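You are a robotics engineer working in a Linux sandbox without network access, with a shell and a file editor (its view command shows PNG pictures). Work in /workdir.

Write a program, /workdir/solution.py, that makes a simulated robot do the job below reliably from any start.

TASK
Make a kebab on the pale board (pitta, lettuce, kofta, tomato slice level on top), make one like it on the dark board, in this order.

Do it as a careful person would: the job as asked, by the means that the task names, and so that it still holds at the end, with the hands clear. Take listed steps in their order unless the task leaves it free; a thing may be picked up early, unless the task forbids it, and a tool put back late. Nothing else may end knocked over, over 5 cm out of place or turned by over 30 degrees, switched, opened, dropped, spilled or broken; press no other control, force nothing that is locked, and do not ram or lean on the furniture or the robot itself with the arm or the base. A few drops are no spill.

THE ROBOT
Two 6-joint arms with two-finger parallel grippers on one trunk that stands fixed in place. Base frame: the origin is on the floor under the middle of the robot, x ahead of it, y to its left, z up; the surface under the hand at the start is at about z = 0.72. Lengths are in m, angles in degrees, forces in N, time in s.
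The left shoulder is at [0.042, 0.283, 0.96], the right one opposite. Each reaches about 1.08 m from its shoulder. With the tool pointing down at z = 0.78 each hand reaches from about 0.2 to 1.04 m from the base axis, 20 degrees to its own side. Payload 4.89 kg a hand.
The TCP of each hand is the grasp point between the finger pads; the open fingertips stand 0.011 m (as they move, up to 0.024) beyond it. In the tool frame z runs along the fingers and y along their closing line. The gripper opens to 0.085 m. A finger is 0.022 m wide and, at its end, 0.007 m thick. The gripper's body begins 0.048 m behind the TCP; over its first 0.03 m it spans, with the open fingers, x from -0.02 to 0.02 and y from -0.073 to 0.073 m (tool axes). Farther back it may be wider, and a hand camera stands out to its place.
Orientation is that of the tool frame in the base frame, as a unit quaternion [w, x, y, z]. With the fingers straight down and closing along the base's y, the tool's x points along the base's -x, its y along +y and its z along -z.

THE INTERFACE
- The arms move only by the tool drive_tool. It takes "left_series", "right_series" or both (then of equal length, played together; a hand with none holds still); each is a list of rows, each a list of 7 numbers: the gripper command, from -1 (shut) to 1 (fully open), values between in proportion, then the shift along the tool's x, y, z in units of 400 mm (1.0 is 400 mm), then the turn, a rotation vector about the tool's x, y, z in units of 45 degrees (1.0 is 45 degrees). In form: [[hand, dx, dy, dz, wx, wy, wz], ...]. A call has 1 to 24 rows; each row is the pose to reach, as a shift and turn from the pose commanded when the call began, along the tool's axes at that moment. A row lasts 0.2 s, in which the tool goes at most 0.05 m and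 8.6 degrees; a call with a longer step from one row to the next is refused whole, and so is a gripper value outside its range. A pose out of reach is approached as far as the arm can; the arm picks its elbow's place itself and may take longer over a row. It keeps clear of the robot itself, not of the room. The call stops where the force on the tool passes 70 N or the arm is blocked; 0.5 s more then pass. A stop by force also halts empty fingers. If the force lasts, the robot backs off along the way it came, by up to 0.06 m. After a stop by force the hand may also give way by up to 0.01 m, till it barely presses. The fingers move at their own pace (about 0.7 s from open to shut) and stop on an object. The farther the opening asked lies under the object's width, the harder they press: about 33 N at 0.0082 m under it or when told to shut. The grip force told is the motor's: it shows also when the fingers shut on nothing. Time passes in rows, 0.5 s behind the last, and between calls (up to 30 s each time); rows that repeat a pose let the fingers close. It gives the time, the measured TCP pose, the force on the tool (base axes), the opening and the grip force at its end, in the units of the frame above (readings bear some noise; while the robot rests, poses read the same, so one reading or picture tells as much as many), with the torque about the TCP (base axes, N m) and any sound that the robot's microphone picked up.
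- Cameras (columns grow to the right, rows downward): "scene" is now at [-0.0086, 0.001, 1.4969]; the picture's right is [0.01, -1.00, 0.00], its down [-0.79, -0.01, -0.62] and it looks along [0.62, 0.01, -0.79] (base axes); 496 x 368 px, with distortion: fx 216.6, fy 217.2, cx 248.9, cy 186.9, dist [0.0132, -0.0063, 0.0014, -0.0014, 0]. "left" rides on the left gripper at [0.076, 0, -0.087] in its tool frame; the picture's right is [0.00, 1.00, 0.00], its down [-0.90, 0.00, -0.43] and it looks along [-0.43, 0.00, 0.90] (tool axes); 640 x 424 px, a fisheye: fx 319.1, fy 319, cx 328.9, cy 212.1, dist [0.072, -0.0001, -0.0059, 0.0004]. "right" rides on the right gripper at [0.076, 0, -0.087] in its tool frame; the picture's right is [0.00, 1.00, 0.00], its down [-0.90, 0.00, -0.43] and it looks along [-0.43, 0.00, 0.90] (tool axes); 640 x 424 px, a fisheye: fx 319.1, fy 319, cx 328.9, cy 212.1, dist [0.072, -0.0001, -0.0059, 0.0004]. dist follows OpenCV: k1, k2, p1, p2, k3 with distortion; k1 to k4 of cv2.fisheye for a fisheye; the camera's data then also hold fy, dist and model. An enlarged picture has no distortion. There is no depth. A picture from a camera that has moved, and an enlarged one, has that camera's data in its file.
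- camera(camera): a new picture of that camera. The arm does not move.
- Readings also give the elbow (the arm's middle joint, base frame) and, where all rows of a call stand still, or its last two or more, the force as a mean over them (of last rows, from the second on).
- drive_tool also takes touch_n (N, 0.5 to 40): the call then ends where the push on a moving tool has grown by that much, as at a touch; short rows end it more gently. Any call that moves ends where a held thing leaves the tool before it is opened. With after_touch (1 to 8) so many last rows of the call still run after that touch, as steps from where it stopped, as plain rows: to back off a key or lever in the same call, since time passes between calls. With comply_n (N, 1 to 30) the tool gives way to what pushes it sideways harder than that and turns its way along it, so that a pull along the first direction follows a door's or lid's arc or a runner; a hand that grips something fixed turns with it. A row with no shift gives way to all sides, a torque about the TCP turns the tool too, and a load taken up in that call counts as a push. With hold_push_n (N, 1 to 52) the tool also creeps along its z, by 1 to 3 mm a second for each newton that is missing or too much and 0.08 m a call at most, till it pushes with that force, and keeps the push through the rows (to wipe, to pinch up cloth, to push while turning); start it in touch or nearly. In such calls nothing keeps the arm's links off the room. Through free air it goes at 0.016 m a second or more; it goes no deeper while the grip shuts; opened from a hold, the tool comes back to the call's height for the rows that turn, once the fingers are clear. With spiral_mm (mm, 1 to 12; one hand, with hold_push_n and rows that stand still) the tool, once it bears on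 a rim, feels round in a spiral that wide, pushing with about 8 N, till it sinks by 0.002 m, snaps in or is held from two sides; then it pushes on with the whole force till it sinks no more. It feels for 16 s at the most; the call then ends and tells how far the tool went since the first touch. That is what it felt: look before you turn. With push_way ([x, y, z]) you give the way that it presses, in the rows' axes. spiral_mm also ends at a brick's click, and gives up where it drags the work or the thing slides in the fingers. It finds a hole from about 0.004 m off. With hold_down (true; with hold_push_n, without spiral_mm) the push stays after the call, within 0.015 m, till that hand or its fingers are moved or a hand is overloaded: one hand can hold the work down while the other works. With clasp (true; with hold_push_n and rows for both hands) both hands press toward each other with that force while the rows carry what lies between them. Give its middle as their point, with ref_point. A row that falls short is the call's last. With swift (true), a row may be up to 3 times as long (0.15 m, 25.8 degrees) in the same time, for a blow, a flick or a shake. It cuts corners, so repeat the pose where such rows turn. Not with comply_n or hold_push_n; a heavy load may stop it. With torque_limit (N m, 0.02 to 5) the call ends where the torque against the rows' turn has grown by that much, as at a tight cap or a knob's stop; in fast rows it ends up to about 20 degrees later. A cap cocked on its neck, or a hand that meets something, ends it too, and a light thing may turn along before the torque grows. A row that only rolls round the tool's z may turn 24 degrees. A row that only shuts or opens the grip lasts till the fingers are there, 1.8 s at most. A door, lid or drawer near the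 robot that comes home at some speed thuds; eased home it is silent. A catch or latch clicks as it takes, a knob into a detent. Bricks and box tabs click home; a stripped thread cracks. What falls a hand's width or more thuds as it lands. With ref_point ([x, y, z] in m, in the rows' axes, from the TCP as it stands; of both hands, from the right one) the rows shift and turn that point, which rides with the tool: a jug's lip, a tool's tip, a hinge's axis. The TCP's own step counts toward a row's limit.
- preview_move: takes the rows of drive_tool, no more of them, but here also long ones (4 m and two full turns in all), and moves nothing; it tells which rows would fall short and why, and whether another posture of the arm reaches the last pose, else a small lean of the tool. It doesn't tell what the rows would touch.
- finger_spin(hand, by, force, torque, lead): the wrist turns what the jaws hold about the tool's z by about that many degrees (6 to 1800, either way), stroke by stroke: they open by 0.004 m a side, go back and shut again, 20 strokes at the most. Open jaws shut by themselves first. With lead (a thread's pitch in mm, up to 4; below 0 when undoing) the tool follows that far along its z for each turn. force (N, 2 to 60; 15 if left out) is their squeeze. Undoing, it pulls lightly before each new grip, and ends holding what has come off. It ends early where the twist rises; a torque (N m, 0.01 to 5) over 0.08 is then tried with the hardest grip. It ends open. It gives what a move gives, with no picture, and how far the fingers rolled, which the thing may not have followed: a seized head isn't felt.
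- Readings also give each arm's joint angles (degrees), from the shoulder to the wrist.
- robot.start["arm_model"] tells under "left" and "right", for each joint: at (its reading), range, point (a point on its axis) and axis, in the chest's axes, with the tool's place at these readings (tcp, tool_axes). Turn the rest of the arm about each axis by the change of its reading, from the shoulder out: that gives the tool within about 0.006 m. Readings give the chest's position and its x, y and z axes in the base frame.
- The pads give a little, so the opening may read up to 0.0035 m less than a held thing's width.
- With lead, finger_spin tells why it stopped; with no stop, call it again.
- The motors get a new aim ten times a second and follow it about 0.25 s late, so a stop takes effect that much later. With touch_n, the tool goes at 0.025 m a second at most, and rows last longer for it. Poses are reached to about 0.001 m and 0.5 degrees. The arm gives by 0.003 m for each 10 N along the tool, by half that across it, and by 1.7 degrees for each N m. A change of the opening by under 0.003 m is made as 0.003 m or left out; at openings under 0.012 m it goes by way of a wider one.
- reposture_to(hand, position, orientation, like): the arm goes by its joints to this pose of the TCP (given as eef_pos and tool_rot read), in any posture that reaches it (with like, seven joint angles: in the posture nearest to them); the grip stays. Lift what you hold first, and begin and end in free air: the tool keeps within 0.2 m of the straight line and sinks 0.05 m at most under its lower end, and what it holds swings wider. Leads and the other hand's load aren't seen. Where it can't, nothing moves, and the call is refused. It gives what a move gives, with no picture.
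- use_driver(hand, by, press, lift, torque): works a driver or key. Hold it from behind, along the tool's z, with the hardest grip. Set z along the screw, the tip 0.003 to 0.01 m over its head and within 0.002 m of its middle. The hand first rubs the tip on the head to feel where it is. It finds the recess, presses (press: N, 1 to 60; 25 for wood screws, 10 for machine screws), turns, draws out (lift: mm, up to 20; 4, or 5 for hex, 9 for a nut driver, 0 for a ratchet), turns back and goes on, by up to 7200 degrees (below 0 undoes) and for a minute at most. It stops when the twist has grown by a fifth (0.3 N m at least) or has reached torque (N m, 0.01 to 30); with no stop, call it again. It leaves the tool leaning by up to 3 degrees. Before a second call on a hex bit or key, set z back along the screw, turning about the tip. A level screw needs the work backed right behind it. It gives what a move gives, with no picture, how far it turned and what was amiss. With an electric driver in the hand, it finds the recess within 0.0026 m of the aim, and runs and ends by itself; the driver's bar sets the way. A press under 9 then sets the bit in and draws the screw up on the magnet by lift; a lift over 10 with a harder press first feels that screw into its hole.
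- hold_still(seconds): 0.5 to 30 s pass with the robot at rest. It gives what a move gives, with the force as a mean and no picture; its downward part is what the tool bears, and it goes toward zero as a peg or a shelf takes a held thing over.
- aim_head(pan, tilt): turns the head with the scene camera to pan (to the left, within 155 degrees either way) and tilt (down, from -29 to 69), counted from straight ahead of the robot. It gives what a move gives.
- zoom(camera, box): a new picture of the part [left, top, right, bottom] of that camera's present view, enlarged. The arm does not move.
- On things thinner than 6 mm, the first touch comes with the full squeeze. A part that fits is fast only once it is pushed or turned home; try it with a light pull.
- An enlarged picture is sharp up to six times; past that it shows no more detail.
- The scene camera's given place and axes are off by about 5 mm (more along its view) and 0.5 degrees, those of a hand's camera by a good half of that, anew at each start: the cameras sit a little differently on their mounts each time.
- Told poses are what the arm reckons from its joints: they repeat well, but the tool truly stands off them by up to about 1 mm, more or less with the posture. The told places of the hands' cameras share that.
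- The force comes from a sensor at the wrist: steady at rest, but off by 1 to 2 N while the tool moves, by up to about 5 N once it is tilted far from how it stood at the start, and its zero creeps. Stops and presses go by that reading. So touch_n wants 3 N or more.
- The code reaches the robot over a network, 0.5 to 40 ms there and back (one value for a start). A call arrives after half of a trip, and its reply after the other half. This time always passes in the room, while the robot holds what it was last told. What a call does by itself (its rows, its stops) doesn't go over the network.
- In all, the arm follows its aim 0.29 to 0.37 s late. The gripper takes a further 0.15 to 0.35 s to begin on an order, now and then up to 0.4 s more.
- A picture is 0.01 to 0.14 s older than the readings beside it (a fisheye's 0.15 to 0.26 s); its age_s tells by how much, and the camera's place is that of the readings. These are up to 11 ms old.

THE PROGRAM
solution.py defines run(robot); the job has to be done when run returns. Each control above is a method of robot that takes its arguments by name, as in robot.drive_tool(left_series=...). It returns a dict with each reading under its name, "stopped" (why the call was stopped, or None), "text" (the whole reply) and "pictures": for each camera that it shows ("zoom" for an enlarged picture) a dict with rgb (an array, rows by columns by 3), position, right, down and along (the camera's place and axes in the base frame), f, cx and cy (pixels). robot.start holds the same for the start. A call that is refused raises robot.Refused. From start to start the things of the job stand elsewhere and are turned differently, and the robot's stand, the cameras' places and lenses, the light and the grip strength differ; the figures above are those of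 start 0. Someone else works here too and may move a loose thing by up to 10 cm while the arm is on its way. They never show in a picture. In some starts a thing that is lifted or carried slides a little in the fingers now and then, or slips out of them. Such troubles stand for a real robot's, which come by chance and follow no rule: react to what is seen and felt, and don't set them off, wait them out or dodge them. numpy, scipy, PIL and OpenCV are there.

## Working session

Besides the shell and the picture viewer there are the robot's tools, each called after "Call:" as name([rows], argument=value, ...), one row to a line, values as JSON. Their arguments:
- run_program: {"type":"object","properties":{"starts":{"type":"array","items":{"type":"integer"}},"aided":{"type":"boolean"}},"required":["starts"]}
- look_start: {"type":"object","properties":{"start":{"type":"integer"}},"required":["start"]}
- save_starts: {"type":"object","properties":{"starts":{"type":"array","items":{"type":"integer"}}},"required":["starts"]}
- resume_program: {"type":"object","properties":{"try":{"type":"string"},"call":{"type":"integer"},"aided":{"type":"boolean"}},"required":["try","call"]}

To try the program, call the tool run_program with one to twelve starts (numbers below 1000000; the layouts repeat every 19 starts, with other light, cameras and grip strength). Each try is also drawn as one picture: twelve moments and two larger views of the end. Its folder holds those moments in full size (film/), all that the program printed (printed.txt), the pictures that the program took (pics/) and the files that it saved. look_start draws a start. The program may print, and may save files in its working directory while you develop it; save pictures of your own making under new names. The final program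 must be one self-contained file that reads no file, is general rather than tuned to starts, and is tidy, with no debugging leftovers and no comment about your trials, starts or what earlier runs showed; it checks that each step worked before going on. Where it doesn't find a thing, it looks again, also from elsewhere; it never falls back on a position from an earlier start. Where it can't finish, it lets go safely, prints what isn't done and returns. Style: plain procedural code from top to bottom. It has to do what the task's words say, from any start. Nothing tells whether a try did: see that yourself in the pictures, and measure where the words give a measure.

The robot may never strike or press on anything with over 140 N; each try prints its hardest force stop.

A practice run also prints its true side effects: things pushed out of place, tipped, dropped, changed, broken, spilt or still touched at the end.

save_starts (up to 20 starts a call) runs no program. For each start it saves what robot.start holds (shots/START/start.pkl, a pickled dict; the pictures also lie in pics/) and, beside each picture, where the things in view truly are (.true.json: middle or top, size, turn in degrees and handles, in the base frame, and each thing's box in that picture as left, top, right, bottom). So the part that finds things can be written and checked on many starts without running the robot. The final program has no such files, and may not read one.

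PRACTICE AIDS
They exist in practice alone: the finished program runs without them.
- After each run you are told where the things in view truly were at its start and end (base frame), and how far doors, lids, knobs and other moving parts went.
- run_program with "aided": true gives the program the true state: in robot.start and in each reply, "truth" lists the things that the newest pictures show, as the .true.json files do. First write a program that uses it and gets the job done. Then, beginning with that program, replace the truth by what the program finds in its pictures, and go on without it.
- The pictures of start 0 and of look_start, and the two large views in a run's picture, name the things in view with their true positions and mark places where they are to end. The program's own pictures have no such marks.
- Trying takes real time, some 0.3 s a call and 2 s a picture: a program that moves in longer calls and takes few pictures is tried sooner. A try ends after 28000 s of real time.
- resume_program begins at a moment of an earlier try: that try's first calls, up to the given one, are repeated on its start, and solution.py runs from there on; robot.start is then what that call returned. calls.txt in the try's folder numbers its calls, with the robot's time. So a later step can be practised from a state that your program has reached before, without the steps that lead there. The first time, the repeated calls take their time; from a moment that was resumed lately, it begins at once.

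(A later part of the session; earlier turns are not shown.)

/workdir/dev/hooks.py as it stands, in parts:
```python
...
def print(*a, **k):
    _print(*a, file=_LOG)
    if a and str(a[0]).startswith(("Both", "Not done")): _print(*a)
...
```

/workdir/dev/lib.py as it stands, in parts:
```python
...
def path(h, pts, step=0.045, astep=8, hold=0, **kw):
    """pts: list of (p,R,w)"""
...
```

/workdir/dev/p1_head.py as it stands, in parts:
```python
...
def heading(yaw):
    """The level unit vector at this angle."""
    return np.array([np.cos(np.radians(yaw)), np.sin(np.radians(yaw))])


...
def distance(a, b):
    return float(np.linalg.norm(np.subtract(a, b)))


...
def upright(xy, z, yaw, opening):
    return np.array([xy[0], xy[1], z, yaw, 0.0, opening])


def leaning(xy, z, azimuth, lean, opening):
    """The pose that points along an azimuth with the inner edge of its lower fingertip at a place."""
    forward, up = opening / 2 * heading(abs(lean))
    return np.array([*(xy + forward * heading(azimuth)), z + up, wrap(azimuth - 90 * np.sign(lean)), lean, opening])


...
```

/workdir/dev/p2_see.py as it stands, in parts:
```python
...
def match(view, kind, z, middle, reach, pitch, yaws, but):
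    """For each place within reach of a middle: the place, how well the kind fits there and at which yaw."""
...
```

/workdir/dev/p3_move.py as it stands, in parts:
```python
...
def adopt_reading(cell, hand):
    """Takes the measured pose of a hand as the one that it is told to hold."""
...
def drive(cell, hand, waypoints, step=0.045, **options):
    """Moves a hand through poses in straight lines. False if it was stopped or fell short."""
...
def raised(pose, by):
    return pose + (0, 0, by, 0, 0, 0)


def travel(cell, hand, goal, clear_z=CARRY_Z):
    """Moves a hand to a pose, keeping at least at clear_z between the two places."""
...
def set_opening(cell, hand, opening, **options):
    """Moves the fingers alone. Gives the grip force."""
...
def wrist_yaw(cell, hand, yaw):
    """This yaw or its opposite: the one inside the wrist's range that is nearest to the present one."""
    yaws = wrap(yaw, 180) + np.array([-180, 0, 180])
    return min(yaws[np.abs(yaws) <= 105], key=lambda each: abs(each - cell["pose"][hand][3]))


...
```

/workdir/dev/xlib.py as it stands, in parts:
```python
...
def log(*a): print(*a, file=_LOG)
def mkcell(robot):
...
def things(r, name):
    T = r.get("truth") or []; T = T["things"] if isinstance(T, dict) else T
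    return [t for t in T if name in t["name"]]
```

```bash
cd /workdir/dev; cat p4_task.py; cat hooks.py
```

```text
# ---------------------------------------------------------------- the pitta

def drape_path(board, grip, lean, end):
    """Poses that lay a hanging pitta along a board, far end first, with the tool toward one end of the board."""
    azimuth = board["yaw"] + end + grip["slant"]
    far = board["xy"] + (grip["radius"] - 0.004) * heading(azimuth)
    length = 2 * grip["radius"] - 0.016
    arc = [(0, HANG_Z - top_of(board))] + [length * heading(angle) + (0, 0.006) for angle in range(90, -1, -15)]
    return [leaning(far - back * heading(azimuth), top_of(board) + up, azimuth, lean, 0) for back, up in arc]


def plan_drape(cell, hand, board, grip, first=()):
    """The lean and the board's end from which the hand, after the poses "first", can lay the pitta; or None."""
    for lean in np.sign(grip["lean"]) * np.array([40, 28, 16]):
        for end in sorted((0, 180), key=lambda each: abs(drape_path(board, grip, lean, each)[0][3])):
            path = drape_path(board, grip, lean, end)
            if abs(path[0][3]) < 150 and in_reach(cell, hand, [*first, path[1], path[-1]]):
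                return lean, end
    return None


def find_overhang(cell, hand, pitta, board):
    """A grip on a part of the pitta's rim that stands free over the table, near one of its ends; or None."""
    for axis in sorted((pitta["yaw"], pitta["yaw"] + 180), key=lambda each: heading(each)[1]):
        yaw = viewing_yaw(cell, hand, pitta)
        view = look_from(cell, hand, pitta["xy"] - 0.115 * heading(axis) + 0.03 * heading(yaw), CARRY_Z, yaw)
        seen = locate(view, "pitta", pitta["z"], pitta["xy"], 0.03)
        if seen is None or distance(seen["xy"], pitta["xy"]) > 0.02:
            return None
        for slant in (0, -8, 8, -16, 16, -24, 24, -32, 32):
            azimuth = axis + slant
            radius = 1 / np.linalg.norm(heading(slant) / SIZES["pitta"][:2])
            if not table_beside(view, seen["xy"] - radius * heading(azimuth), azimuth, pitta["z"]):
                continue
            radius, z = measure_rim((pitta["view"], view), pitta["xy"], azimuth)
            if z < TABLE_Z + 0.016:
                continue
            lean = 40 * np.sign(wrap(azimuth))
            grip = {"rim": pitta["xy"] - radius * heading(azimuth), "z": z, "azimuth": azimuth,
                    "slant": slant, "radius": radius, "lean": lean}
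            if plan_drape(cell, hand, board, grip, [leaning(grip["rim"], z - 0.016, azimuth, lean, 0.034)]):
                return grip
    return None


def scoop_pitta(cell, hand, grip):
    """Slides one finger under the free rim, brings it up level with the trivet and closes on the rim."""
    azimuth, lean = grip["azimuth"], grip["lean"]
    inside, low = grip["rim"] + 0.011 * heading(azimuth), max(grip["z"] - 0.016, TABLE_Z + 0.007)
    outside = leaning(inside - 0.022 * heading(azimuth), low, azimuth, lean, 0.052)
    if not travel(cell, hand, raised(outside, 0.03)):
        return False
    if not drive(cell, hand, [outside, leaning(inside, low, azimuth, lean, 0.052)], step=0.005, touch_n=4):
        drive(cell, hand, [raised(outside, 0.005), raised(outside, 0.05)], step=0.02)
        return False
    drive(cell, hand, [leaning(inside, low + 0.008, azimuth, lean, 0.034)])
    drive(cell, hand, [leaning(inside, TRIVET_Z - 0.002, azimuth, lean, 0.016)])
    if squeeze(cell, hand, (0.003, 0.0015), 0.016):
        return True
    drive(cell, hand, [raised(outside, 0.01), raised(outside, 0.05)], step=0.02)
    return False


def choose_pinch(cell, hand, pitta, board, failed):
    """A grip on an end of a flat pitta, or on a far corner of a folded one, unlike those that have failed."""
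    grips = []
    if "rim" in pitta:
        for rim in pitta["rim"][::6]:
            x, y = pitta["xy"] - rim
            grips.append({"rim": rim, "azimuth": np.degrees(np.arctan2(y, x)), "slant": 0,
                          "radius": SIZES["pitta"][0], "cost": -15 * np.hypot(x, y)})
    else:
        for axis, slant in product((pitta["yaw"], pitta["yaw"] + 180), (0, -15, 15)):
            radius = 1 / np.linalg.norm(heading(slant) / SIZES["pitta"][:2])
            grips.append({"rim": pitta["xy"] - radius * heading(axis + slant), "azimuth": axis + slant, "slant": slant,
                          "radius": radius, "cost": abs(slant) / 60 + 0.1 * heading(axis)[1]})
    for grip in grips:
        grip.update(z=pitta["z"], lean=np.copysign(1, wrap(grip["azimuth"])))
        grip["cost"] += sum(np.exp(-distance(grip["rim"], other) / 0.02) for other in failed)
    for grip in sorted(grips, key=lambda each: each["cost"]):
        if plan_drape(cell, hand, board, grip, [pinch_pose(grip)]):
            return grip
    return None


def pinch_pose(grip):
    xy = grip["rim"] + 0.017 * heading(grip["azimuth"])
    return upright(xy, grip["z"] + 0.045, wrap(grip["azimuth"] - 90 * grip["lean"]), 0.04)


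def pinch_pitta(cell, hand, grip):
    """Comes down astride the rim and pinches up a fold."""
    over = pinch_pose(grip)
    if not travel(cell, hand, over) or drive(cell, hand, [raised(over, -0.08)], step=0.004, touch_n=3):
        return False
    return squeeze(cell, hand, (0.003,), over[5], hold_push_n=3)


def lift_pitta(cell, hand, grip):
    """Peels the gripped pitta up until it hangs."""
    start = cell["pose"][hand]
    forward = np.array([*heading(grip["azimuth"]), 0, 0, 0, 0])
    arc = [raised(start + 0.135 * (1 - cos) * forward, 0.15 * sin) for cos, sin in heading(np.arange(15, 76, 15)).T]
    hanging = upright(start[:2] + 0.09 * forward[:2], HANG_Z, start[3], start[5])
    return drive(cell, hand, arc + [hanging], step=0.03) and holds(cell, hand)


def lay_pitta(cell, hand, grip, stack):
    """Carries the hanging pitta to its board, lays it there and lets go."""
    opening = cell["pose"][hand][5]
    plan = plan_drape(cell, hand, stack[0], grip)
    if plan is None:
        return False
    yaw = drape_path(stack[0], grip, *plan)[0][3]
    for _ in range(3):
        above = upright(stack[0]["xy"], HANG_Z, yaw, opening)
        if not drive(cell, hand, [above], step=0.035) or not holds(cell, hand):
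            return False
        if follow_stack(cell, look(cell, hand), stack, 0.15) and distance(stack[0]["xy"], above[:2]) < 0.04:
            break
    lean, end = plan_drape(cell, hand, stack[0], grip) or plan
    path = [np.append(pose[:5], opening) for pose in drape_path(stack[0], grip, lean, end)]
    if not drive(cell, hand, path[:1], step=0.03) or not drive(cell, hand, path[1:], step=0.02):
        return False
    azimuth, low = stack[0]["yaw"] + end + grip["slant"], path[-1]
    wide = 0.022 if abs(grip["lean"]) > 1 else 0.04
    drive(cell, hand, [leaning(low[:2], low[2], azimuth, lean, wide)])
    back = leaning(low[:2] - 0.036 * heading(azimuth), low[2] + 0.006, azimuth, lean, wide)
    drive(cell, hand, [back], step=0.01)
    drive(cell, hand, [raised(back, 0.08)])
    return True


def move_pitta(cell, hand, pitta, stack, failed):
    """Tries to bring a pitta onto a board. Gives where it should be now."""
    if pitta["z"] == TRIVET_Z and len(failed) < 4:
        grip, take = find_overhang(cell, hand, pitta, stack[0]), scoop_pitta
    else:
        grip, take = choose_pinch(cell, hand, pitta, stack[0], failed), pinch_pitta
    failed.append(grip["rim"] if grip else pitta["xy"])
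    if grip is None or not take(cell, hand, grip):
        return pitta
    if lift_pitta(cell, hand, grip) and lay_pitta(cell, hand, grip, stack):
        return dict(pitta, xy=stack[0]["xy"], yaw=stack[0]["yaw"], z=top_of(stack[0]))
    put_down(cell, hand)
    return dict(pitta, xy=cell["pose"][hand][:2])


# ---------------------------------------------------------------- the fillings

def choose_grip(thing, failed):
    """The grip with the most room for the fingers, and unlike those that have failed."""
    taken = clutter(thing["view"], thing)
    footprint = np.stack(np.meshgrid(np.linspace(-0.011, 0.011, 12), np.linspace(-0.001, 0.0085, 11))).reshape(2, -1)
    grips = []
    for along, turn, width, drawback in GRIPS[thing["kind"]]:
        frame = {"xy": point_on(thing, along, 0), "yaw": thing["yaw"] + turn}
        for left, right in product(np.minimum(width + np.array([0.008, 0.012, 0.016]), FULL_OPENING) / 2, repeat=2):
            pads = np.array([point_on(frame, 0, left), point_on(frame, 0, -right)])
            cost = drawback + 15 * abs(left - right) - 10 * (left + right - width)
            for side, gap in ((1, left), (-1, right)):
                cost += taken(point_on(frame, footprint[0, :, None], side * (gap + footprint[1, :, None])))
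            cost += sum(np.exp(-distance(pads, other) / 0.008) for other in failed)
            grips.append({"cost": cost, "along": along, "turn": turn, "width": width, "pads": pads,
                          "across": (left - right) / 2, "opening": left + right})
    return min(grips, key=lambda grip: grip["cost"])


def grip_pose(cell, hand, thing, grip, height):
    yaw = thing["yaw"] + grip["turn"]
    xy = point_on(thing, grip["along"], 0) + grip["across"] * heading(yaw + 90)
    return upright(xy, thing["z"] + height, wrist_yaw(cell, hand, yaw), grip["opening"])


def pick_filling(cell, hand, thing, grip, leeway):
    """Grips a filling lightly from above. Gives it as it lies between the fingers, or None.

    The fingers feel their way down, and may be stopped higher than the filling's underside by the leeway.
    """
    give, deeper, height = SQUEEZES[thing["kind"]]
    travel(cell, hand, grip_pose(cell, hand, thing, grip, 0.04))
    seen = spot(cell, look(cell, hand), thing["kind"], thing["xy"], 0.03)
    if seen is None or distance(seen["xy"], thing["xy"]) > 0.012:
        return None
    seen["yaw"] = thing["yaw"] + wrap(seen["yaw"] - thing["yaw"], 180)
    over = grip_pose(cell, hand, seen, grip, 0.022)
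    if not travel(cell, hand, over):
        return None
    touched = not drive(cell, hand, [raised(over, -0.03)], step=0.003, touch_n=3)
    floor = cell["pose"][hand][2] if touched else seen["z"]
    if floor > seen["z"] + height + leeway:
        return None
    underside, first = min(floor, seen["z"] + 0.002), grip["width"] - give
    tips = max(floor + 0.001, underside + height) + finger_reach(first - deeper) - finger_reach(grip["opening"])
    drive(cell, hand, [raised(over, tips - over[2])])
    if squeeze(cell, hand, first - deeper * np.arange(5), grip["opening"]):
        return dict(seen, xy=seen["xy"] + over[:2] - point_on(seen, grip["along"], 0), z=underside)
    return None


def approach_stack(cell, hand, thing, stack):
    """Carries a filling to the side of a stack and finds the stack again. Gives the view, or None."""
    start = cell["pose"][hand]
    for side, z in ((1, CARRY_Z), (1, CARRY_Z + 0.06), (-1, CARRY_Z + 0.12), (1, CARRY_Z + 0.03), (-1, CARRY_Z)):
        top = stack[-1]
        yaw = wrist_yaw(cell, hand, top["yaw"])
        aside = heading(yaw + 90) * (0.08 if thing["kind"] == "tomato" else 0.125)
        aside *= side if aside @ (start[:2] - top["xy"]) > 0 else -side
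        view = look_from(cell, hand, top["xy"] + aside + 0.03 * heading(yaw), z, yaw, start[5])
        if not holds(cell, hand):
            return None
        if follow_stack(cell, view, stack, 0.15) and distance(stack[-1]["xy"], top["xy"]) < 0.03:
            return view
    return None


def lay_filling(cell, hand, thing, grip, stack):
    """Carries the gripped filling to a stack, sets it on the middle of the top layer and lets go."""
    start = cell["pose"][hand]
    view = approach_stack(cell, hand, thing, stack)
    if view is None:
        return False
    beside, below = cell["pose"][hand], stack[-1]
    held = carried(thing, place_of(start), place_of(beside))
    held = slid(view, held) or held
    turn = wrap(below["yaw"] - (beside[3] if held["kind"] == "tomato" else held["yaw"]), 180)
    goal = carried(place_of(beside), held, {"xy": below["xy"], "z": top_of(below) + 0.001, "yaw": held["yaw"] + turn})
    down = upright(goal["xy"], goal["z"], goal["yaw"], start[5])
    if not travel(cell, hand, raised(down, 0.022)) or not holds(cell, hand):
        return False
    drive(cell, hand, [down], step=0.004, touch_n=3)
    set_opening(cell, hand, min(grip["width"] + 0.011, FULL_OPENING))
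    drive(cell, hand, [raised(cell["pose"][hand], 0.03)], step=0.015)
    return True


def slid(view, held):
    """A held filling as it now lies, if it is clearly seen to have slid in the fingers; else None."""
    seen = locate(view, held["kind"], held["z"], held["xy"], 0.03)
    if seen is None or seen["fit"] < 0.45:
        return None
    turned = held["kind"] != "tomato" and abs(wrap(seen["yaw"] - held["yaw"], 180)) > 6
    return seen if turned or distance(seen["xy"], held["xy"]) > 0.007 else None


def move_filling(cell, hand, thing, stack, failed):
    """Tries to bring a filling onto a stack. Gives where it should be now."""
    grip = choose_grip(thing, failed)
    gripped = pick_filling(cell, hand, thing, grip, 0.004 + 0.002 * len(failed))
    if gripped is None:
        failed.append(grip["pads"])
        return thing
    picked_at = cell["pose"][hand]
    if lay_filling(cell, hand, gripped, grip, stack):
        return dict(thing, xy=stack[-1]["xy"], yaw=stack[-1]["yaw"], z=top_of(stack[-1]))
    if holds(cell, hand):
        travel(cell, hand, raised(picked_at, 0.02))
        put_down(cell, hand)
    return dict(thing, xy=cell["pose"][hand][:2], yaw=cell["pose"][hand][3])


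# ---------------------------------------------------------------- the job

def lies_right(thing, below, slack):
    """Whether a layer lies flat on the middle of the one below, and along it."""
    centred = np.all(np.abs(offset_from(below, thing["xy"])) <= slack * np.array(TOLERANCE[thing["kind"]]))
    aligned = thing["kind"] == "tomato" or abs(wrap(thing["yaw"] - below["yaw"], 180)) < 20 * slack
    return centred and aligned and "rim" not in thing


def add_layer(cell, kind, stack):
    """Puts one ingredient on a stack, until it is seen to lie right there."""
    stock = cell["stock"][kind]
    thing, failed = stock.pop(0) if stock else None, []
    for attempt in range(ATTEMPTS + 1):
        thing = thing or search(cell, kind) or (stock.pop(0) if stock else None)
        if thing is None:
            return False
        hand = choose_hand(cell, thing, stack[-1])
        thing = inspect(cell, hand, thing)
        if thing and lies_right(thing, stack[-1], max(1, 0.8 + attempt / ATTEMPTS)):
            stack.append(thing)
            return True
        if thing and attempt < ATTEMPTS:
            thing = (move_pitta if kind == "pitta" else move_filling)(cell, hand, thing, stack, failed)
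    return False


def make_kebabs(cell):
    """Gives what is not done, or None."""
    survey(cell)
    for board in BOARDS:
        stack = cell["stacks"][board]
        if not stack:
            return f"the {board} was not found"
        for kind in LAYERS:
            if not add_layer(cell, kind, stack):
                return f"the kebab on the {board} lacks its {kind} and all that comes after it"
    return None


def run(robot):
    start = robot.start
    cell = {"robot": robot, "reading": start, "axis": {}, "pose": {}, "frame": {}, "mount": {},
            "stock": {}, "stacks": {}}
    for hand in PARKED:
        cell["axis"][hand] = np.add(start["chest position"], start["arm_model"][hand]["point"][0])[:2]
        cell["pose"][hand] = upright((0, 0), 0, 0, FULL_OPENING)
        adopt_reading(cell, hand)
        cell["mount"][hand] = mount_error(start, hand)
    try:
        undone = make_kebabs(cell)
    except robot.Refused as refusal:
        undone = f"the kebabs are unfinished, as the robot refused a call ({refusal})"
    for hand in PARKED:
        put_down(cell, hand)
        park(cell, hand)
    print("Both kebabs are made." if undone is None else f"Not done: {undone}.")


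# ================= development hooks =================
import time as _time, pickle as _pickle
_D = {"truth": [], "n": 0, "t": 0}
_K = {'warm pitta': 'pitta', 'cos lettuce leaf': 'lettuce', 'lamb kofta': 'kofta', 'tomato slice': 'tomato'}
np.set_printoptions(precision=4, suppress=True, linewidth=200)
_print = print
_LOG = open("log.txt", "w", buffering=1)
def print(*a, **k):
    _print(*a, file=_LOG)
    if a and str(a[0]).startswith(("Both", "Not done")): _print(*a)
def _note(r):
    T = r.get("truth")
    if isinstance(T, dict): T = T.get("things")
    if not T: return
    _D["now"] = T
    old = _D["truth"]
    for t in T:
        same = [o for o in old if o["name"] == t["name"]]
        o = min(same, key=lambda o: distance(o["centre"], t["centre"])) if same else None
        if o is None or distance(o["centre"], t["centre"]) > 0.004:
            print(f"      TRUTH t={r.get('t')} {t['name']} {t['centre']} yaw {t.get('yaw')} tilt {t.get('tilt')} top {t.get('top_z')}" + (f" corners {t['corners']}" if 'corners' in t and o else ""))
            old.append(t)
class _Robot:
    def __init__(s, robot): s._r = robot; s.start = robot.start; s.Refused = robot.Refused
    def __getattr__(s, name):
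        def call(**kw):
            r = getattr(s._r, name)(**kw); _D["n"] += 1; _D["t"] = r.get("t", _D["t"])
            if name == "drive_tool":
                h = "left" if "left_series" in kw else "right"
                print(f"  #{_D['n']} t={r['t']} {h[0]} rows {len(kw[h+'_series'])} p {r[h+'_eef_pos']} F {r[h+'_force']} w {r[h+'_width']} gf {r[h+'_grip_force']}", {k: v for k, v in kw.items() if 'series' not in k} or "", "STOP " + r["stopped"][:110] if r["stopped"] else "", "SOUND " + str(r.get("sound")) if r.get("sound") else "")
            elif name == "preview_move":
                _D["n"] += 0
                if "would fall short" in r["text"]: print(f"  #{_D['n']} preview", r["text"][:160].replace("\n", " "))
            else:
                print(f"  #{_D['n']} t={r.get('t')} {name} {kw}")
            _note(r)
            return r
        return call
def _wrap(name, show=None):
    f = globals()[name]
    def g(*a, **k):
        r = f(*a, **k)
        print(f" {name}:", show(a, r) if show else r)
        return r
    globals()[name] = g
def _thing(a, r):
    if r and "rim" in r: return f"HEAP {r['xy']} area {r['area']:.4f}"
    if r is None: return "None"
    s = f"{r['kind']} {r['xy']} yaw {r['yaw']:.0f} z {r['z']:.4f} fit {r['fit']:.2f}"
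    T = [t for t in _D.get("now", []) if _K.get(t["name"], t["name"]) == r["kind"]]
    if T:
        t = min(T, key=lambda t: distance(t["centre"][:2], r["xy"]))
        s += f" | err {((r['xy'] - t['centre'][:2]) * 1000).round(1)} true z {t['centre'][2]} yaw {t.get('yaw')}"
    return s
_wrap("choose_grip", lambda a, r: {k: round(float(v), 4) for k, v in r.items() if k != "pads"})
_classify = classify
def classify(picture, mask=1):
    _D["k"] = _D.get("k", 0) + 1
    _pickle.dump({"picture": {k: v for k, v in picture.items() if k != "rgb"}, "png": cv2.imencode(".png", picture["rgb"])[1], "mask": None if np.isscalar(mask) else np.packbits(mask), "truth": _D.get("now"), "n": _D["n"]}, open(f"view{_D['n']:03d}.pkl", "wb"))
    return _classify(picture, mask)
for _n in ("spot", "inspect", "search", "pick_filling", "slid"): _wrap(_n, _thing)
for _n in ("measure_rim", "find_overhang", "plan_drape", "choose_hand", "lies_right", "add_layer", "mount_error", "scoop_pitta", "pinch_pitta"): _wrap(_n)
_wrap("follow_stack", lambda a, r: f"{r} " + _thing(a, a[2][-1]))
_wrap("survey", lambda a, r: "\n   ".join([""] + [_thing(a, t) for v in [*a[0]["stock"].values(), *a[0]["stacks"].values()] for t in v]))
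_run = run
def run(robot):
    _note(robot.start); t0 = _time.time()
    _run(_Robot(robot)); print("real", t0, _time.time() - t0, "robot", _D["t"])
_wrap("choose_pinch", lambda a, r: r and f"{r['rim']} az {r['azimuth']:.0f}")
_wrap("squeeze"); _wrap("lift_pitta"); _wrap("approach_stack", lambda a, r: r is not None)
```

```bash
cd /workdir/dev; cat xlib.py; cat e13.py; cat build.sh lg.sh sm.py vr.py; ls ../runs | tail -30
```

```text
import time
_LOG = open("log.txt", "w", buffering=1)
def log(*a): print(*a, file=_LOG)
def mkcell(robot):
    start = robot.start
    cell = {"robot": robot, "reading": start, "axis": {}, "pose": {}, "frame": {}, "mount": {}, "stock": {}, "stacks": {}}
    for hand in PARKED:
        cell["pose"][hand] = upright((0, 0), 0, 0, start[hand+"_width"])
        adopt_reading(cell, hand)
        cell["axis"][hand] = np.add(start["chest position"], start["arm_model"][hand]["point"][0])[:2]
        if "pictures" in start and hand in start["pictures"]: cell["mount"][hand] = mount_error(start, hand)
        else: cell["mount"][hand] = np.zeros(3)
    return cell
def things(r, name):
    T = r.get("truth") or []; T = T["things"] if isinstance(T, dict) else T
    return [t for t in T if name in t["name"]]
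ASKS = [0.0042, 0.006, 0.005]
def truth_pitta(r, xy):
    T = things(r, "warm pitta"); 
    return min(T, key=lambda t: distance(t["centre"][:2], xy)) if T else None
def run(robot):
    global squeeze, follow_stack
    cell = mkcell(robot); hand = "left"
    survey(cell)
    for ask in (0.006, 0.005, 0.0042, 0.003):
        set_opening(cell, hand, 0.016); t0 = cell["reading"]["t"]; f = set_opening(cell, hand, ask)
        log("EMPTY", ask, cell["reading"]["left_width"], f, round(cell["reading"]["t"] - t0, 1))
    follow_stack = lambda *a: True
    k = int(abs(robot.start["left_eef_pos"][0]) * 1e4)
    triv = things(robot.start, "slatted trivet")
    for p in list(cell["stock"]["pitta"]):
        tv = min(triv, key=lambda t: distance(t["centre"][:2], p["xy"])) if triv else None
        if tv is None or distance(tv["centre"][:2], p["xy"]) > 0.05: tv = {"centre": [*p["xy"], 0], "yaw": p["yaw"]}
        fake = {"kind": "pale board", "xy": np.array(tv["centre"][:2]), "yaw": tv["yaw"], "z": 0.73}
        for c in range(4):
            ask = ASKS[k % len(ASKS)]; k += 1
            p = inspect(cell, hand, dict(p, xy=fake["xy"]))
            if p is None or "rim" in p: log("GONE"); break
            p["z"] = TRIVET_Z
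            grip = find_overhang(cell, hand, p, fake)
            if grip is None: log("NOOVER"); break
            def squeeze(cell, hand, o, free):
                t0 = cell["reading"]["t"]; f = set_opening(cell, hand, ask)
                cell["res"] = f"ask {ask} w {cell['reading']['left_width']} gf {f} dt {cell['reading']['t'] - t0:.1f} z {grip['z']:.3f} r {grip['radius']:.3f}"; return True
            if not scoop_pitta(cell, hand, grip): log("NOSCOOP"); continue
            lift_pitta(cell, hand, grip); hang = cell["pose"][hand]
            drive(cell, hand, [hang + (0, 0.12, 0, 30, 0, 0), hang + (-0.05, -0.02, 0, -30, 0, 0), hang], step=0.035)
            r = cell["reading"]; t = truth_pitta(r, hang[:2]); held = t and t["top_z"] > 0.9
            s = cell["res"] + f" | hang w {r['left_width']} gf {r['left_grip_force']} top {t and t['top_z']}"
            if not held: log("RES", s, "DROPPED"); p = dict(p); continue
            lean, end = plan_drape(cell, hand, fake, grip) or (grip["lean"], 0)
            op = hang[5]; path = [np.append(q[:5], op) for q in drape_path(fake, grip, lean, end)]
            drive(cell, hand, path[:1], step=0.03); drive(cell, hand, path[1:], step=0.02)
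            a = truth_pitta(cell["reading"], fake["xy"])
            azimuth, low = fake["yaw"] + end + grip["slant"], path[-1]
            drive(cell, hand, [leaning(low[:2], low[2], azimuth, lean, 0.022)])
            back = leaning(low[:2] - 0.03 * heading(azimuth), low[2] + 0.006, azimuth, lean, 0.022)
            drive(cell, hand, [back], step=0.01); b = truth_pitta(cell["reading"], fake["xy"])
            drive(cell, hand, [raised(back, 0.04)]); c_ = truth_pitta(cell["reading"], fake["xy"])
            log("RES", s, f"| drag {distance(a['centre'], b['centre']) * 1000:.0f} top {c_['top_z']}", "HOOKED" if c_["top_z"] > 0.78 else "")
            if c_["top_z"] > 0.78:
                set_opening(cell, hand, 0.085); drive(cell, hand, [raised(cell["pose"][hand], 0.1)]); break
#!/bin/bash
cd /workdir/dev
cat p1_head.py p2_see.py p3_move.py p4_task.py "$@" > /workdir/solution.py
python -m py_compile /workdir/solution.py && wc -l /workdir/solution.py
#!/bin/bash
d=$(ls -d /workdir/runs/$1 | head -1); f=$d/log.txt; [ -f $f ] || f=$d/printed.txt
sed -e 's/ corners.*//' -e 's/yaw None tilt None//' -e 's/ yaw None//' -e 's/ top None//' -e 's/STOP stopped in row/STOP/' -e 's/(\(right\|left\) hand): the force on the tool changed.*/touch/' -e 's/(\(right\|left\) hand): the held thing left.*/LOST/' -e 's/np.float64//g' -e 's/0000000[0-9]*//g' -e "s/{'touch_n': .}//" -e 's/ rows / x/' -e 's/cos lettuce //' -e 's/true z/tz/' -e "s/'//g" -e 's/  */ /g' $f | sed -e "s/ F \[[^]]*\]//" | grep -v "plan_drape\|squeeze:\|camera\|^\.\.\.\.\|choose_hand\|lies_right: False" | cut -c1-170
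import re,glob,sys,os
for d in sorted(glob.glob('/workdir/runs/'+sys.argv[1]),key=lambda d:(d.split('_start')[0],int(d.split('start')[-1]))):
    L=open(d+'/log.txt').read().split('\n'); out=[]; cur=''; gf=w=None; n=0; prev=''
    for l in L:
        m=re.match(r'\s+#(\d+) t=([\d.]+) ([lr]) rows.* w ([\d.]+) gf ([\d.]+)',l)
        if m:
            n=m[1]; w,gf=m[4],m[5]
            if 'held thing left' in l: cur+=f' LOST#{n}'
            elif 'STOP' in l and 'force on the tool changed' not in l: cur+=f' STOP#{n}'
            if 'SOUND' in l: cur+=f' SOUND#{n}'
        elif l.startswith(' squeeze:'): cur+=f" {gf}N" if 'True' in l else f' nogrip#{n}'
        elif l.startswith((' scoop_pitta: False',' pinch_pitta: False',' pick_filling: None')): cur+=f' miss#{n}'
        elif l.startswith(' pinch_pitta: True'): cur+='(pinch)'
        elif l.startswith(' inspect: HEAP'): cur+=f' heap#{n}'
        elif l.startswith(' inspect: None'): cur+=f' gone#{n}'
        elif l.startswith(' search:'): cur+=' search'+('0' if 'None' in l else '')
        elif l.startswith(' find_overhang: None'): cur+=' noover'
        elif l.startswith(' follow_stack: False'): cur+=f' nostack#{n}'
        elif l.startswith(' slid:') and 'None' not in l: cur+=' slid'
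        elif l.startswith(' lift_pitta: False'): cur+=f' liftfail#{n}'
        elif l.startswith(' approach_stack: False'): cur+=f' carryfail#{n}'
        elif l.startswith(' add_layer'): out.append(cur.strip()); cur=''
        elif l.startswith(('Not done','Traceback')): cur+=' '+l[:60]
        elif l.startswith('real'): cur+=' t='+l.split()[-1]
    print(d[14:],' | '.join(out+[cur.strip()]))
import pickle,cv2,sys,numpy as np
cols=int(sys.argv[1]); W=1560//cols; ims=[]
for n in sys.argv[2:]:
    if not n.isdigit(): d=n; continue
    im=cv2.imdecode(pickle.load(open(f'/workdir/runs/{d}/view{int(n):03d}.pkl','rb'))['png'],1)[...,::-1]
    im=cv2.resize(im,(W,W*424//640),interpolation=cv2.INTER_AREA).copy(); cv2.putText(im,d+' '+n,(3,14),0,.5,(0,255,255),1); ims.append(im)
while len(ims)%cols: ims.append(ims[0]*0)
cv2.imwrite('/tmp/a.png',np.vstack([np.hstack(ims[i:i+cols]) for i in range(0,len(ims),cols)]))
016_start6
016_start7
016_start8
017_start7
018_start13
018_start7
019_start10
019_start12
019_start5
019_start8
020_start10
020_start13
020_start14
020_start15
020_start16
020_start17
020_start18
020_start4
020_start5
020_start6
020_start7
020_start9
021_start10
021_start13
021_start14
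021_start15
021_start16
021_start5
021_start6
021_start9
```

```bash
cd /workdir/runs; grep -H "RES" 021_*/log.txt | cut -c1-170; ls 021_start13; for s in 9 13 14 15 16; do python ../dev/sm.py "020_start$s" | cut -c1-260; done
```

```text
021_start10/log.txt:RES ask 0.006 w 0.0007 gf 21.5 dt 1.5 z 0.748 r 0.087 | hang w 0.0007 gf 21.2 top 0.966 | drag 1 top 0.755 
021_start10/log.txt:RES ask 0.005 w 0.0026 gf 1.1 dt 5.6 z 0.750 r 0.087 | hang w 0.0026 gf 0.7 top 0.969 | drag 1 top 0.755 
021_start10/log.txt:RES ask 0.0042 w 0.0003 gf 34.0 dt 1.3 z 0.750 r 0.091 | hang w 0.0003 gf 33.6 top 0.966 | drag 8 top 0.821 HOOKED
021_start13/log.txt:RES ask 0.0042 w 0.0012 gf 12.2 dt 1.5 z 0.744 r 0.088 | hang w 0.0012 gf 11.6 top 0.97 | drag 2 top 0.755 
021_start13/log.txt:RES ask 0.006 w 0.0068 gf 0.2 dt 1.1 z 0.747 r 0.083 | hang w 0.0068 gf 0.1 top 0.755 DROPPED
021_start13/log.txt:RES ask 0.005 w 0.0031 gf 1.3 dt 5.7 z 0.748 r 0.082 | hang w 0.0025 gf 1.1 top 0.97 | drag 2 top 0.755 
021_start13/log.txt:RES ask 0.0042 w 0.0019 gf 3.5 dt 5.7 z 0.746 r 0.091 | hang w 0.0015 gf 2.5 top 0.965 | drag 1 top 0.755 
021_start13/log.txt:RES ask 0.006 w 0.0012 gf 12.5 dt 1.5 z 0.750 r 0.088 | hang w 0.0012 gf 12.7 top 0.967 | drag 1 top 0.755 
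021_start14/log.txt:RES ask 0.005 w 0.0035 gf 1.6 dt 5.6 z 0.740 r 0.090 | hang w 0.0029 gf 1.1 top 0.972 | drag 2 top 0.755 
021_start14/log.txt:RES ask 0.0042 w 0.0008 gf 20.5 dt 1.2 z 0.753 r 0.084 | hang w 0.0008 gf 19.9 top 0.964 | drag 2 top 0.755 
021_start14/log.txt:RES ask 0.006 w 0.0067 gf 0.1 dt 1.2 z 0.748 r 0.086 | hang w 0.0067 gf 0.1 top 0.755 DROPPED
021_start14/log.txt:RES ask 0.005 w 0.0008 gf 26.7 dt 1.4 z 0.749 r 0.086 | hang w 0.0008 gf 26.4 top 0.966 | drag 2 top 0.755 
021_start14/log.txt:RES ask 0.0042 w 0.0008 gf 26.7 dt 1.6 z 0.743 r 0.089 | hang w 0.0008 gf 26.6 top 0.969 | drag 1 top 0.755 
021_start14/log.txt:RES ask 0.006 w 0.0061 gf 0.3 dt 1.2 z 0.742 r 0.095 | hang w 0.0056 gf 0.0 top 0.755 DROPPED
021_start14/log.txt:RES ask 0.005 w 0.0029 gf 1.0 dt 1.2 z 0.740 r 0.089 | hang w 0.0045 gf 0.1 top 0.758 DROPPED
021_start15/log.txt:RES ask 0.0042 w 0.0023 gf 3.4 dt 5.7 z 0.744 r 0.089 | hang w 0.0021 gf 2.1 top 0.971 | drag 2 top 0.755 
021_start15/log.txt:RES ask 0.006 w 0.0068 gf 0.1 dt 1.3 z 0.748 r 0.085 | hang w 0.0065 gf 0.1 top 0.755 DROPPED
021_start16/log.txt:RES ask 0.006 w 0.0011 gf 13.5 dt 1.4 z 0.750 r 0.086 | hang w 0.0011 gf 13.5 top 0.966 | drag 24 top 0.81 HOOKED
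021_start5/log.txt:RES ask 0.005 w 0.0035 gf 1.3 dt 5.6 z 0.748 r 0.087 | hang w 0.0043 gf 0.0 top 0.74 DROPPED
021_start5/log.txt:RES ask 0.006 w 0.0012 gf 13.9 dt 1.4 z 0.749 r 0.088 | hang w 0.0012 gf 13.4 top 0.967 | drag 1 top 0.755 
021_start5/log.txt:RES ask 0.005 w 0.0039 gf 1.1 dt 1.0 z 0.744 r 0.087 | hang w 0.0047 gf 0.0 top 0.756 DROPPED
021_start6/log.txt:RES ask 0.005 w 0.0041 gf 1.5 dt 5.7 z 0.745 r 0.088 | hang w 0.0041 gf 0.1 top 0.756 DROPPED
021_start6/log.txt:RES ask 0.006 w 0.0041 gf 1.6 dt 1.5 z 0.746 r 0.088 | hang w 0.0031 gf 0.2 top 0.968 | drag 3 top 0.756 
021_start6/log.txt:RES ask 0.005 w 0.0036 gf 1.0 dt 1.1 z 0.739 r 0.081 | hang w 0.0031 gf 0.3 top 0.968 | drag 2 top 0.755 
021_start6/log.txt:RES ask 0.0042 w 0.0036 gf 0.9 dt 5.7 z 0.748 r 0.087 | hang w 0.0043 gf 0.0 top 0.756 DROPPED
021_start6/log.txt:RES ask 0.006 w 0.006 gf 0.1 dt 1.3 z 0.742 r 0.084 | hang w 0.006 gf 0.0 top 0.756 DROPPED
021_start9/log.txt:RES ask 0.0042 w 0.0012 gf 18.5 dt 1.2 z 0.752 r 0.087 | hang w 0.0012 gf 18.6 top 0.967 | drag 1 top 0.755 
021_start9/log.txt:RES ask 0.006 w 0.0063 gf 0.0 dt 1.2 z 0.747 r 0.087 | hang w 0.0063 gf 0.1 top 0.755 DROPPED
calls.txt
film
film.png
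log.txt
pics
printed.txt
solution.py
020_start9 18.7N 19.2N(pinch) heap#43 19.2N(pinch) heap#59 nogrip#65 miss#65 heap#66 19.0N(pinch) heap#82 19.3N(pinch) heap#98 LOST#103 nogrip#104 miss#104 heap#105 18.8N(pinch) heap#121 5.0N(pinch) heap#137 19.0N(pinch) heap#153 19.8N(pinch) heap#169 8.3N(pin
020_start13 33.3N | 5.1N | 4.8N | 3.8N | 33.1N gone#105 search heap#110 30.9N(pinch) LOST#116 liftfail#116 heap#120 31.2N(pinch) LOST#126 liftfail#126 heap#128 33.0N(pinch) LOST#139 heap#140 35.9N(pinch) heap#158 34.3N(pinch) heap#174 32.7N(pinch) heap#192 34.
020_start14 25.9N heap#25 11.7N(pinch) gone#49 search gone#60 search gone#67 search gone#80 search gone#93 search gone#104 search gone#111 search gone#124 search gone#137 search gone#150 search gone#163 | Not done: the kebab on the pale board lacks its pitta a
020_start15 28.9N heap#29 12.7N(pinch) heap#45 30.0N(pinch) heap#61 28.5N(pinch) gone#85 search heap#98 25.7N(pinch) LOST#104 liftfail#104 heap#105 26.1N(pinch) LOST#111 liftfail#111 heap#112 11.1N(pinch) LOST#118 liftfail#118 heap#119 29.0N(pinch) heap#135 no
020_start16 4.7N | miss#33 miss#39 5.6N LOST#48 carryfail#48 4.5N LOST#58 carryfail#58 6.0N | 4.2N | 4.0N | 5.4N 2.8N(pinch) LOST#142 heap#145 nogrip#151 miss#151 gone#154 search heap#163 nogrip#169 miss#169 heap#170 LOST#175 20.9N(pinch) LOST#176 liftfail#176
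```

```bash
cd /workdir/runs; python - <<'E'
import re,glob,os
for d in sorted(glob.glob('016_*')):
    f=d+'/log.txt' if os.path.exists(d+'/log.txt') else d+'/printed.txt'
    L=open(f).read().split('\n'); seq=[]; pt=0
    for l in L:
        m=re.match(r'\s+#(\d+) t=([\d.]+) ([lr]) rows (\d+).* w ([\d.]+) gf ([\d.]+)',l)
        if m:
            t=float(m[2])
            if m[4]=='1' and float(m[5])<0.017: seq.append(f"{float(m[5])*1000:.1f}/{m[6]}({t-pt:.1f})")
            elif seq: print(d,' '.join(seq), '->', m[5], m[6]); seq=[]
            pt=t
E
```

```text
016_start1 14.1/0.0(1.4) 8.0/0.1(1.2) 2.5/6.9(1.0) -> 0.0015 6.2
016_start1 14.1/0.4(1.4) 8.4/0.8(1.2) 2.1/6.4(1.2) -> 0.0015 6.0
016_start10 13.9/0.0(1.4) 6.3/0.6(1.1) 6.3/0.6(0.8) 0.3/29.2(1.3) -> 0.0003 29.5
016_start11 14.3/0.4(1.6) 9.5/0.9(1.3) 5.9/0.4(1.6) 2.0/0.1(1.7) -> 0.0851 0.1
016_start11 14.0/0.5(1.6) 8.1/1.2(1.3) 1.7/12.8(1.1) -> 0.0011 11.6
016_start11 14.3/0.5(1.6) 9.2/0.6(1.1) 15.1/1.8(1.3) 0.0/22.1(1.2) -> 0.0 22.5
016_start12 13.5/0.6(1.5) 8.8/0.3(1.3) 1.5/9.1(1.3) -> 0.0013 8.1
016_start12 14.5/0.0(1.5) 9.2/0.3(5.7) 1.5/6.4(1.1) -> 0.0015 6.1
016_start13 14.3/0.0(1.6) 6.8/0.2(1.3) 6.8/0.3(0.9) 0.9/28.2(1.3) -> 0.0009 28.0
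016_start13 13.9/0.0(1.6) 6.5/0.7(1.3) 5.9/0.3(1.5) 0.9/33.4(1.1) -> 0.0009 33.2
016_start2 13.9/0.1(1.6) 8.1/0.3(1.3) 1.7/13.1(1.1) -> 0.0012 12.6
016_start2 13.9/0.0(1.6) 8.7/0.7(1.3) 1.7/9.1(1.3) -> 0.0012 9.0
016_start3 13.5/0.1(1.5) 1.3/20.0(1.9) -> 0.0112 0.1
016_start3 13.9/0.2(1.5) 7.9/0.1(1.3) 1.7/14.2(1.3) -> 0.0013 13.8
016_start3 14.5/0.1(1.5) 8.9/0.0(5.7) 1.3/7.6(1.2) -> 0.0007 7.7
016_start4 14.4/0.4(1.5) 6.7/0.5(1.2) 6.7/0.3(0.9) 1.3/19.4(1.0) -> 0.0013 19.1
016_start4 13.4/0.0(1.5) 9.3/0.3(5.6) 1.6/5.3(1.3) -> 0.0016 4.9
016_start5 14.4/0.1(1.4) 9.0/0.2(5.6) 1.6/6.1(1.2) -> 0.0016 6.0
016_start6 14.9/0.4(1.6) 5.5/2.5(1.5) 5.5/3.3(0.9) -> 0.0055 0.0
016_start6 13.9/0.1(1.6) 8.4/0.2(1.3) 2.4/6.4(1.1) -> 0.0017 4.5
016_start6 0.7/3.6(2.1) -> 0.0005 3.2
016_start6 0.5/3.6(1.0) -> 0.0005 3.6
016_start6 5.3/0.2(1.5) 10.3/0.0(1.6) -> 0.0403 0.0
016_start6 4.8/0.2(1.5) 10.8/0.1(1.6) -> 0.0403 0.0
016_start7 14.5/0.4(1.6) 8.9/0.4(1.4) 4.3/0.6(2.1) 0.0/12.4(1.1) -> 0.002 0.0
016_start7 14.5/0.5(1.7) 9.6/1.3(1.3) 6.9/2.4(1.6) 1.7/13.1(1.3) -> 0.0003 11.3
016_start7 13.9/0.2(1.7) 5.9/0.5(1.1) 5.9/1.2(0.9) 1.3/15.3(1.1) -> 0.0013 15.0
016_start8 14.5/0.2(1.6) 8.8/0.0(5.6) 5.7/0.5(2.0) 0.8/19.8(1.3) -> 0.0008 19.9
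016_start8 14.1/0.2(1.5) 5.7/4.1(1.7) -> 0.0027 0.3
```

```bash
cd /workdir/runs; tail -12 021_start10/calls.txt | cut -c1-150; tail -12 021_start16/calls.txt | cut -c1-150; ls 021_start10/film
```

```text
59 104.5 s drive_tool
60 108.3 s drive_tool
61 108.3 s preview_move
62 110.2 s drive_tool
63 114.8 s drive_tool
64 116.3 s drive_tool
65 117.8 s drive_tool
66 118.8 s drive_tool
67 120.7 s drive_tool
68 121.9 s drive_tool
69 124.2 s drive_tool
70 124.2 s camera
29 49.1 s drive_tool
30 50.1 s drive_tool
31 51.9 s drive_tool
32 53.1 s drive_tool
33 55.4 s drive_tool
34 55.4 s camera
35 57.9 s drive_tool
36 57.9 s camera
37 59.3 s drive_tool
38 59.3 s camera
39 61.9 s drive_tool
40 61.9 s camera
00_0s.png
01_6s.png
02_17s.png
03_28s.png
04_42s.png
05_55s.png
06_60s.png
07_77s.png
08_89s.png
09_104s.png
10_116s.png
11_124s.png
```

```bash
cd /workdir/dev; for s in 9 14 15; do echo == $s; ./lg.sh 020_start$s | awk '/scoop_pitta: True/{f=1} f{print; n++} n>19{exit}' | cut -c1-130; done
```

```text
== 9
 scoop_pitta: True
 #15 t=25.6 l x16 p [0.7039, 0.1763, 0.9795] w 0.0012 gf 19.3 
 TRUTH t=25.6 warm pitta [0.704, 0.168, 0.859] top 0.972
 lift_pitta: True
 #17 t=28.4 l x11 p [0.3817, -0.0152, 0.979] w 0.0015 gf 19.6 
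 TRUTH t=28.4 warm pitta [0.374, -0.026, 0.859] top 0.971
 follow_stack: True pale board [ 0.383 -0.021] yaw 98 z 0.7200 fit 0.65 | err [-4. -2.] tz 0.729 yaw 98.0
 TRUTH t=None warm pitta [0.385, -0.024, 0.859] top 0.971
 #20 t=30.7 l x6 p [0.3926, -0.0884, 0.9739] w 0.0024 gf 20.4 
 TRUTH t=30.7 warm pitta [0.402, -0.112, 0.859] top 0.968
 #21 t=35.6 l x21 p [0.3699, 0.07, 0.763] w 0.0024 gf 20.2 
 TRUTH t=35.6 warm pitta [0.386, -0.019, 0.742] top 0.757
 #22 t=37.1 l x1 p [0.371, 0.0606, 0.7694] w 0.0219 gf 0.0 
 #23 t=38.5 l x4 p [0.3662, 0.0968, 0.7752] w 0.0219 gf 0.0 
 TRUTH t=38.5 warm pitta [0.384, 0.004, 0.743] top 0.764
 #24 t=39.8 l x3 p [0.366, 0.0967, 0.8556] w 0.0219 gf 0.1 
 TRUTH t=39.8 warm pitta [0.384, 0.018, 0.741] top 0.748
 #25 t=41.7 l x6 p [0.4126, -0.0171, 0.8894] w 0.0852 gf 0.1 
 spot: pitta [0.3831 0.0156] yaw 98 z 0.7380 fit 0.66 | err [-0.9 -2.4] tz 0.741
 #27 t=43.0 l x2 p [0.4127, 0.0202, 0.8888] w 0.0852 gf 0.0 
== 14
 scoop_pitta: True
 #15 t=23.8 l x16 p [0.6436, 0.4093, 0.9793] w 0.0003 gf 26.0 
 TRUTH t=23.8 warm pitta [0.64, 0.399, 0.86] top 0.966
 lift_pitta: True
 #17 t=26.0 l x8 p [0.58, 0.1604, 0.9786] w 0.0003 gf 26.0 
 TRUTH t=26.0 warm pitta [0.571, 0.138, 0.861] top 0.966
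 follow_stack: True pale board [0.581 0.157] yaw 75 z 0.7200 fit 0.62 | err [-3. -5.] tz 0.729 yaw 75.0
 TRUTH t=None warm pitta [0.577, 0.151, 0.86] top 0.966
 #20 t=28.2 l x6 p [0.5633, 0.0904, 0.974] w 0.0003 gf 26.2 
 TRUTH t=28.2 warm pitta [0.556, 0.061, 0.865] top 0.966
 #21 t=33.0 l x21 p [0.6052, 0.2464, 0.7624] w 0.0003 gf 26.1 
 TRUTH t=33.0 warm pitta [0.581, 0.166, 0.742] top 0.759
 #22 t=34.3 l x1 p [0.6032, 0.2377, 0.7693] w 0.0221 gf 0.1 
 #23 t=35.7 l x4 p [0.6115, 0.2724, 0.7751] w 0.0221 gf 0.1 
 TRUTH t=35.7 warm pitta [0.587, 0.187, 0.744] top 0.764
 #24 t=36.9 l x3 p [0.6118, 0.2724, 0.8553] w 0.0221 gf 0.4 
 TRUTH t=36.9 warm pitta [0.594, 0.214, 0.772] top 0.84
 #25 t=38.7 l x6 p [0.6098, 0.1493, 0.8892] w 0.0848 gf 0.0 
 TRUTH t=38.7 warm pitta [0.603, 0.179, 0.796] top 0.887
 spot: HEAP [0.6107 0.1712] area 0.0044
== 15
 scoop_pitta: True
 #15 t=25.2 l x16 p [0.625, 0.3107, 0.9794] w 0.0005 gf 29.0 
 TRUTH t=25.2 warm pitta [0.623, 0.3, 0.859] top 0.967
 lift_pitta: True
 #17 t=28.3 l x12 p [0.569, 0.0818, 0.9786] w 0.0005 gf 29.3 
 TRUTH t=28.3 warm pitta [0.56, 0.078, 0.857] top 0.966
 TRUTH t=28.3 white tomato dish [0.848, -0.135, 0.724] yaw -64.0 tilt 0
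 follow_stack: True pale board [0.559 0.089] yaw 16 z 0.7200 fit 0.71 | err [-1. -1.] tz 0.729 yaw 16.0
 TRUTH t=None warm pitta [0.564, 0.092, 0.858] top 0.966
 #20 t=30.6 l x6 p [0.4927, 0.0694, 0.9737] w 0.0005 gf 28.8 
 TRUTH t=30.6 warm pitta [0.472, 0.074, 0.862] top 0.964
 #21 t=35.5 l x21 p [0.6479, 0.1149, 0.7624] w 0.0005 gf 28.7 
 TRUTH t=35.5 warm pitta [0.563, 0.096, 0.742] top 0.753
 #22 t=37.0 l x1 p [0.6398, 0.1126, 0.7691] w 0.0221 gf 0.0 
 #23 t=38.5 l x4 p [0.6743, 0.1221, 0.7752] w 0.0221 gf 0.0 
 TRUTH t=38.5 warm pitta [0.59, 0.102, 0.744] top 0.765
 #24 t=39.8 l x3 p [0.674, 0.1222, 0.8554] w 0.0221 gf 0.7 
 TRUTH t=39.8 warm pitta [0.618, 0.106, 0.773] top 0.843
 #25 t=41.7 l x6 p [0.5678, 0.0604, 0.8893] w 0.0848 gf 0.1 
 TRUTH t=41.7 warm pitta [0.59, 0.076, 0.799] top 0.89
```

```bash
cd /workdir/dev; cat > e14.py <<'E'
def tp(r, xy):
    T = things(r, "warm pitta")
    t = min(T, key=lambda t: distance(t["centre"][:2], xy)) if T else None
    return t and (t["centre"], t["top_z"])
def run(robot):
    cell = mkcell(robot); L, R = "left", "right"
    low = cell["pose"][L].copy(); lean = low[4]; az = low[3] + 90 * np.sign(lean)
    def st(tag):
        r = cell["reading"]; print(tag, "FL", r["left_force"], "FR", r["right_force"], "w", r["left_width"], r["left_grip_force"], "Rz", r["right_eef_pos"][2], tp(r, low[:2]), r["stopped"] or "")
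    xy = low[:2] + 0.11 * heading(az)
    over = upright(xy, 0.765, wrist_yaw(cell, R, az + 90), 0.03)
    print(travel(cell, R, over, 0.86)); st("over")
    drive(cell, R, [raised(over, -0.035)], step=0.004, touch_n=3); st("touch")
    set_opening(cell, R, 0.03, hold_push_n=5, hold_down=True); st("hold")
    drive(cell, L, [leaning(low[:2], low[2], az, lean, 0.022)]); st("open")
    for k in range(1, 5):
        back = leaning(low[:2] - 0.009 * k * heading(az), low[2] + 0.0015 * k, az, lean, 0.022)
        drive(cell, L, [back], step=0.005); st(f"back{k}")
    robot.camera(camera=R)
    drive(cell, L, [raised(back, 0.08)]); st("up")
    adopt_reading(cell, R)
    drive(cell, R, [raised(cell["pose"][R], 0.08)]); st("Rup")
    print(tp(robot.camera(camera=R), low[:2]))
E
./build.sh xlib.py e14.py
```

```text
963 /workdir/solution.py
```

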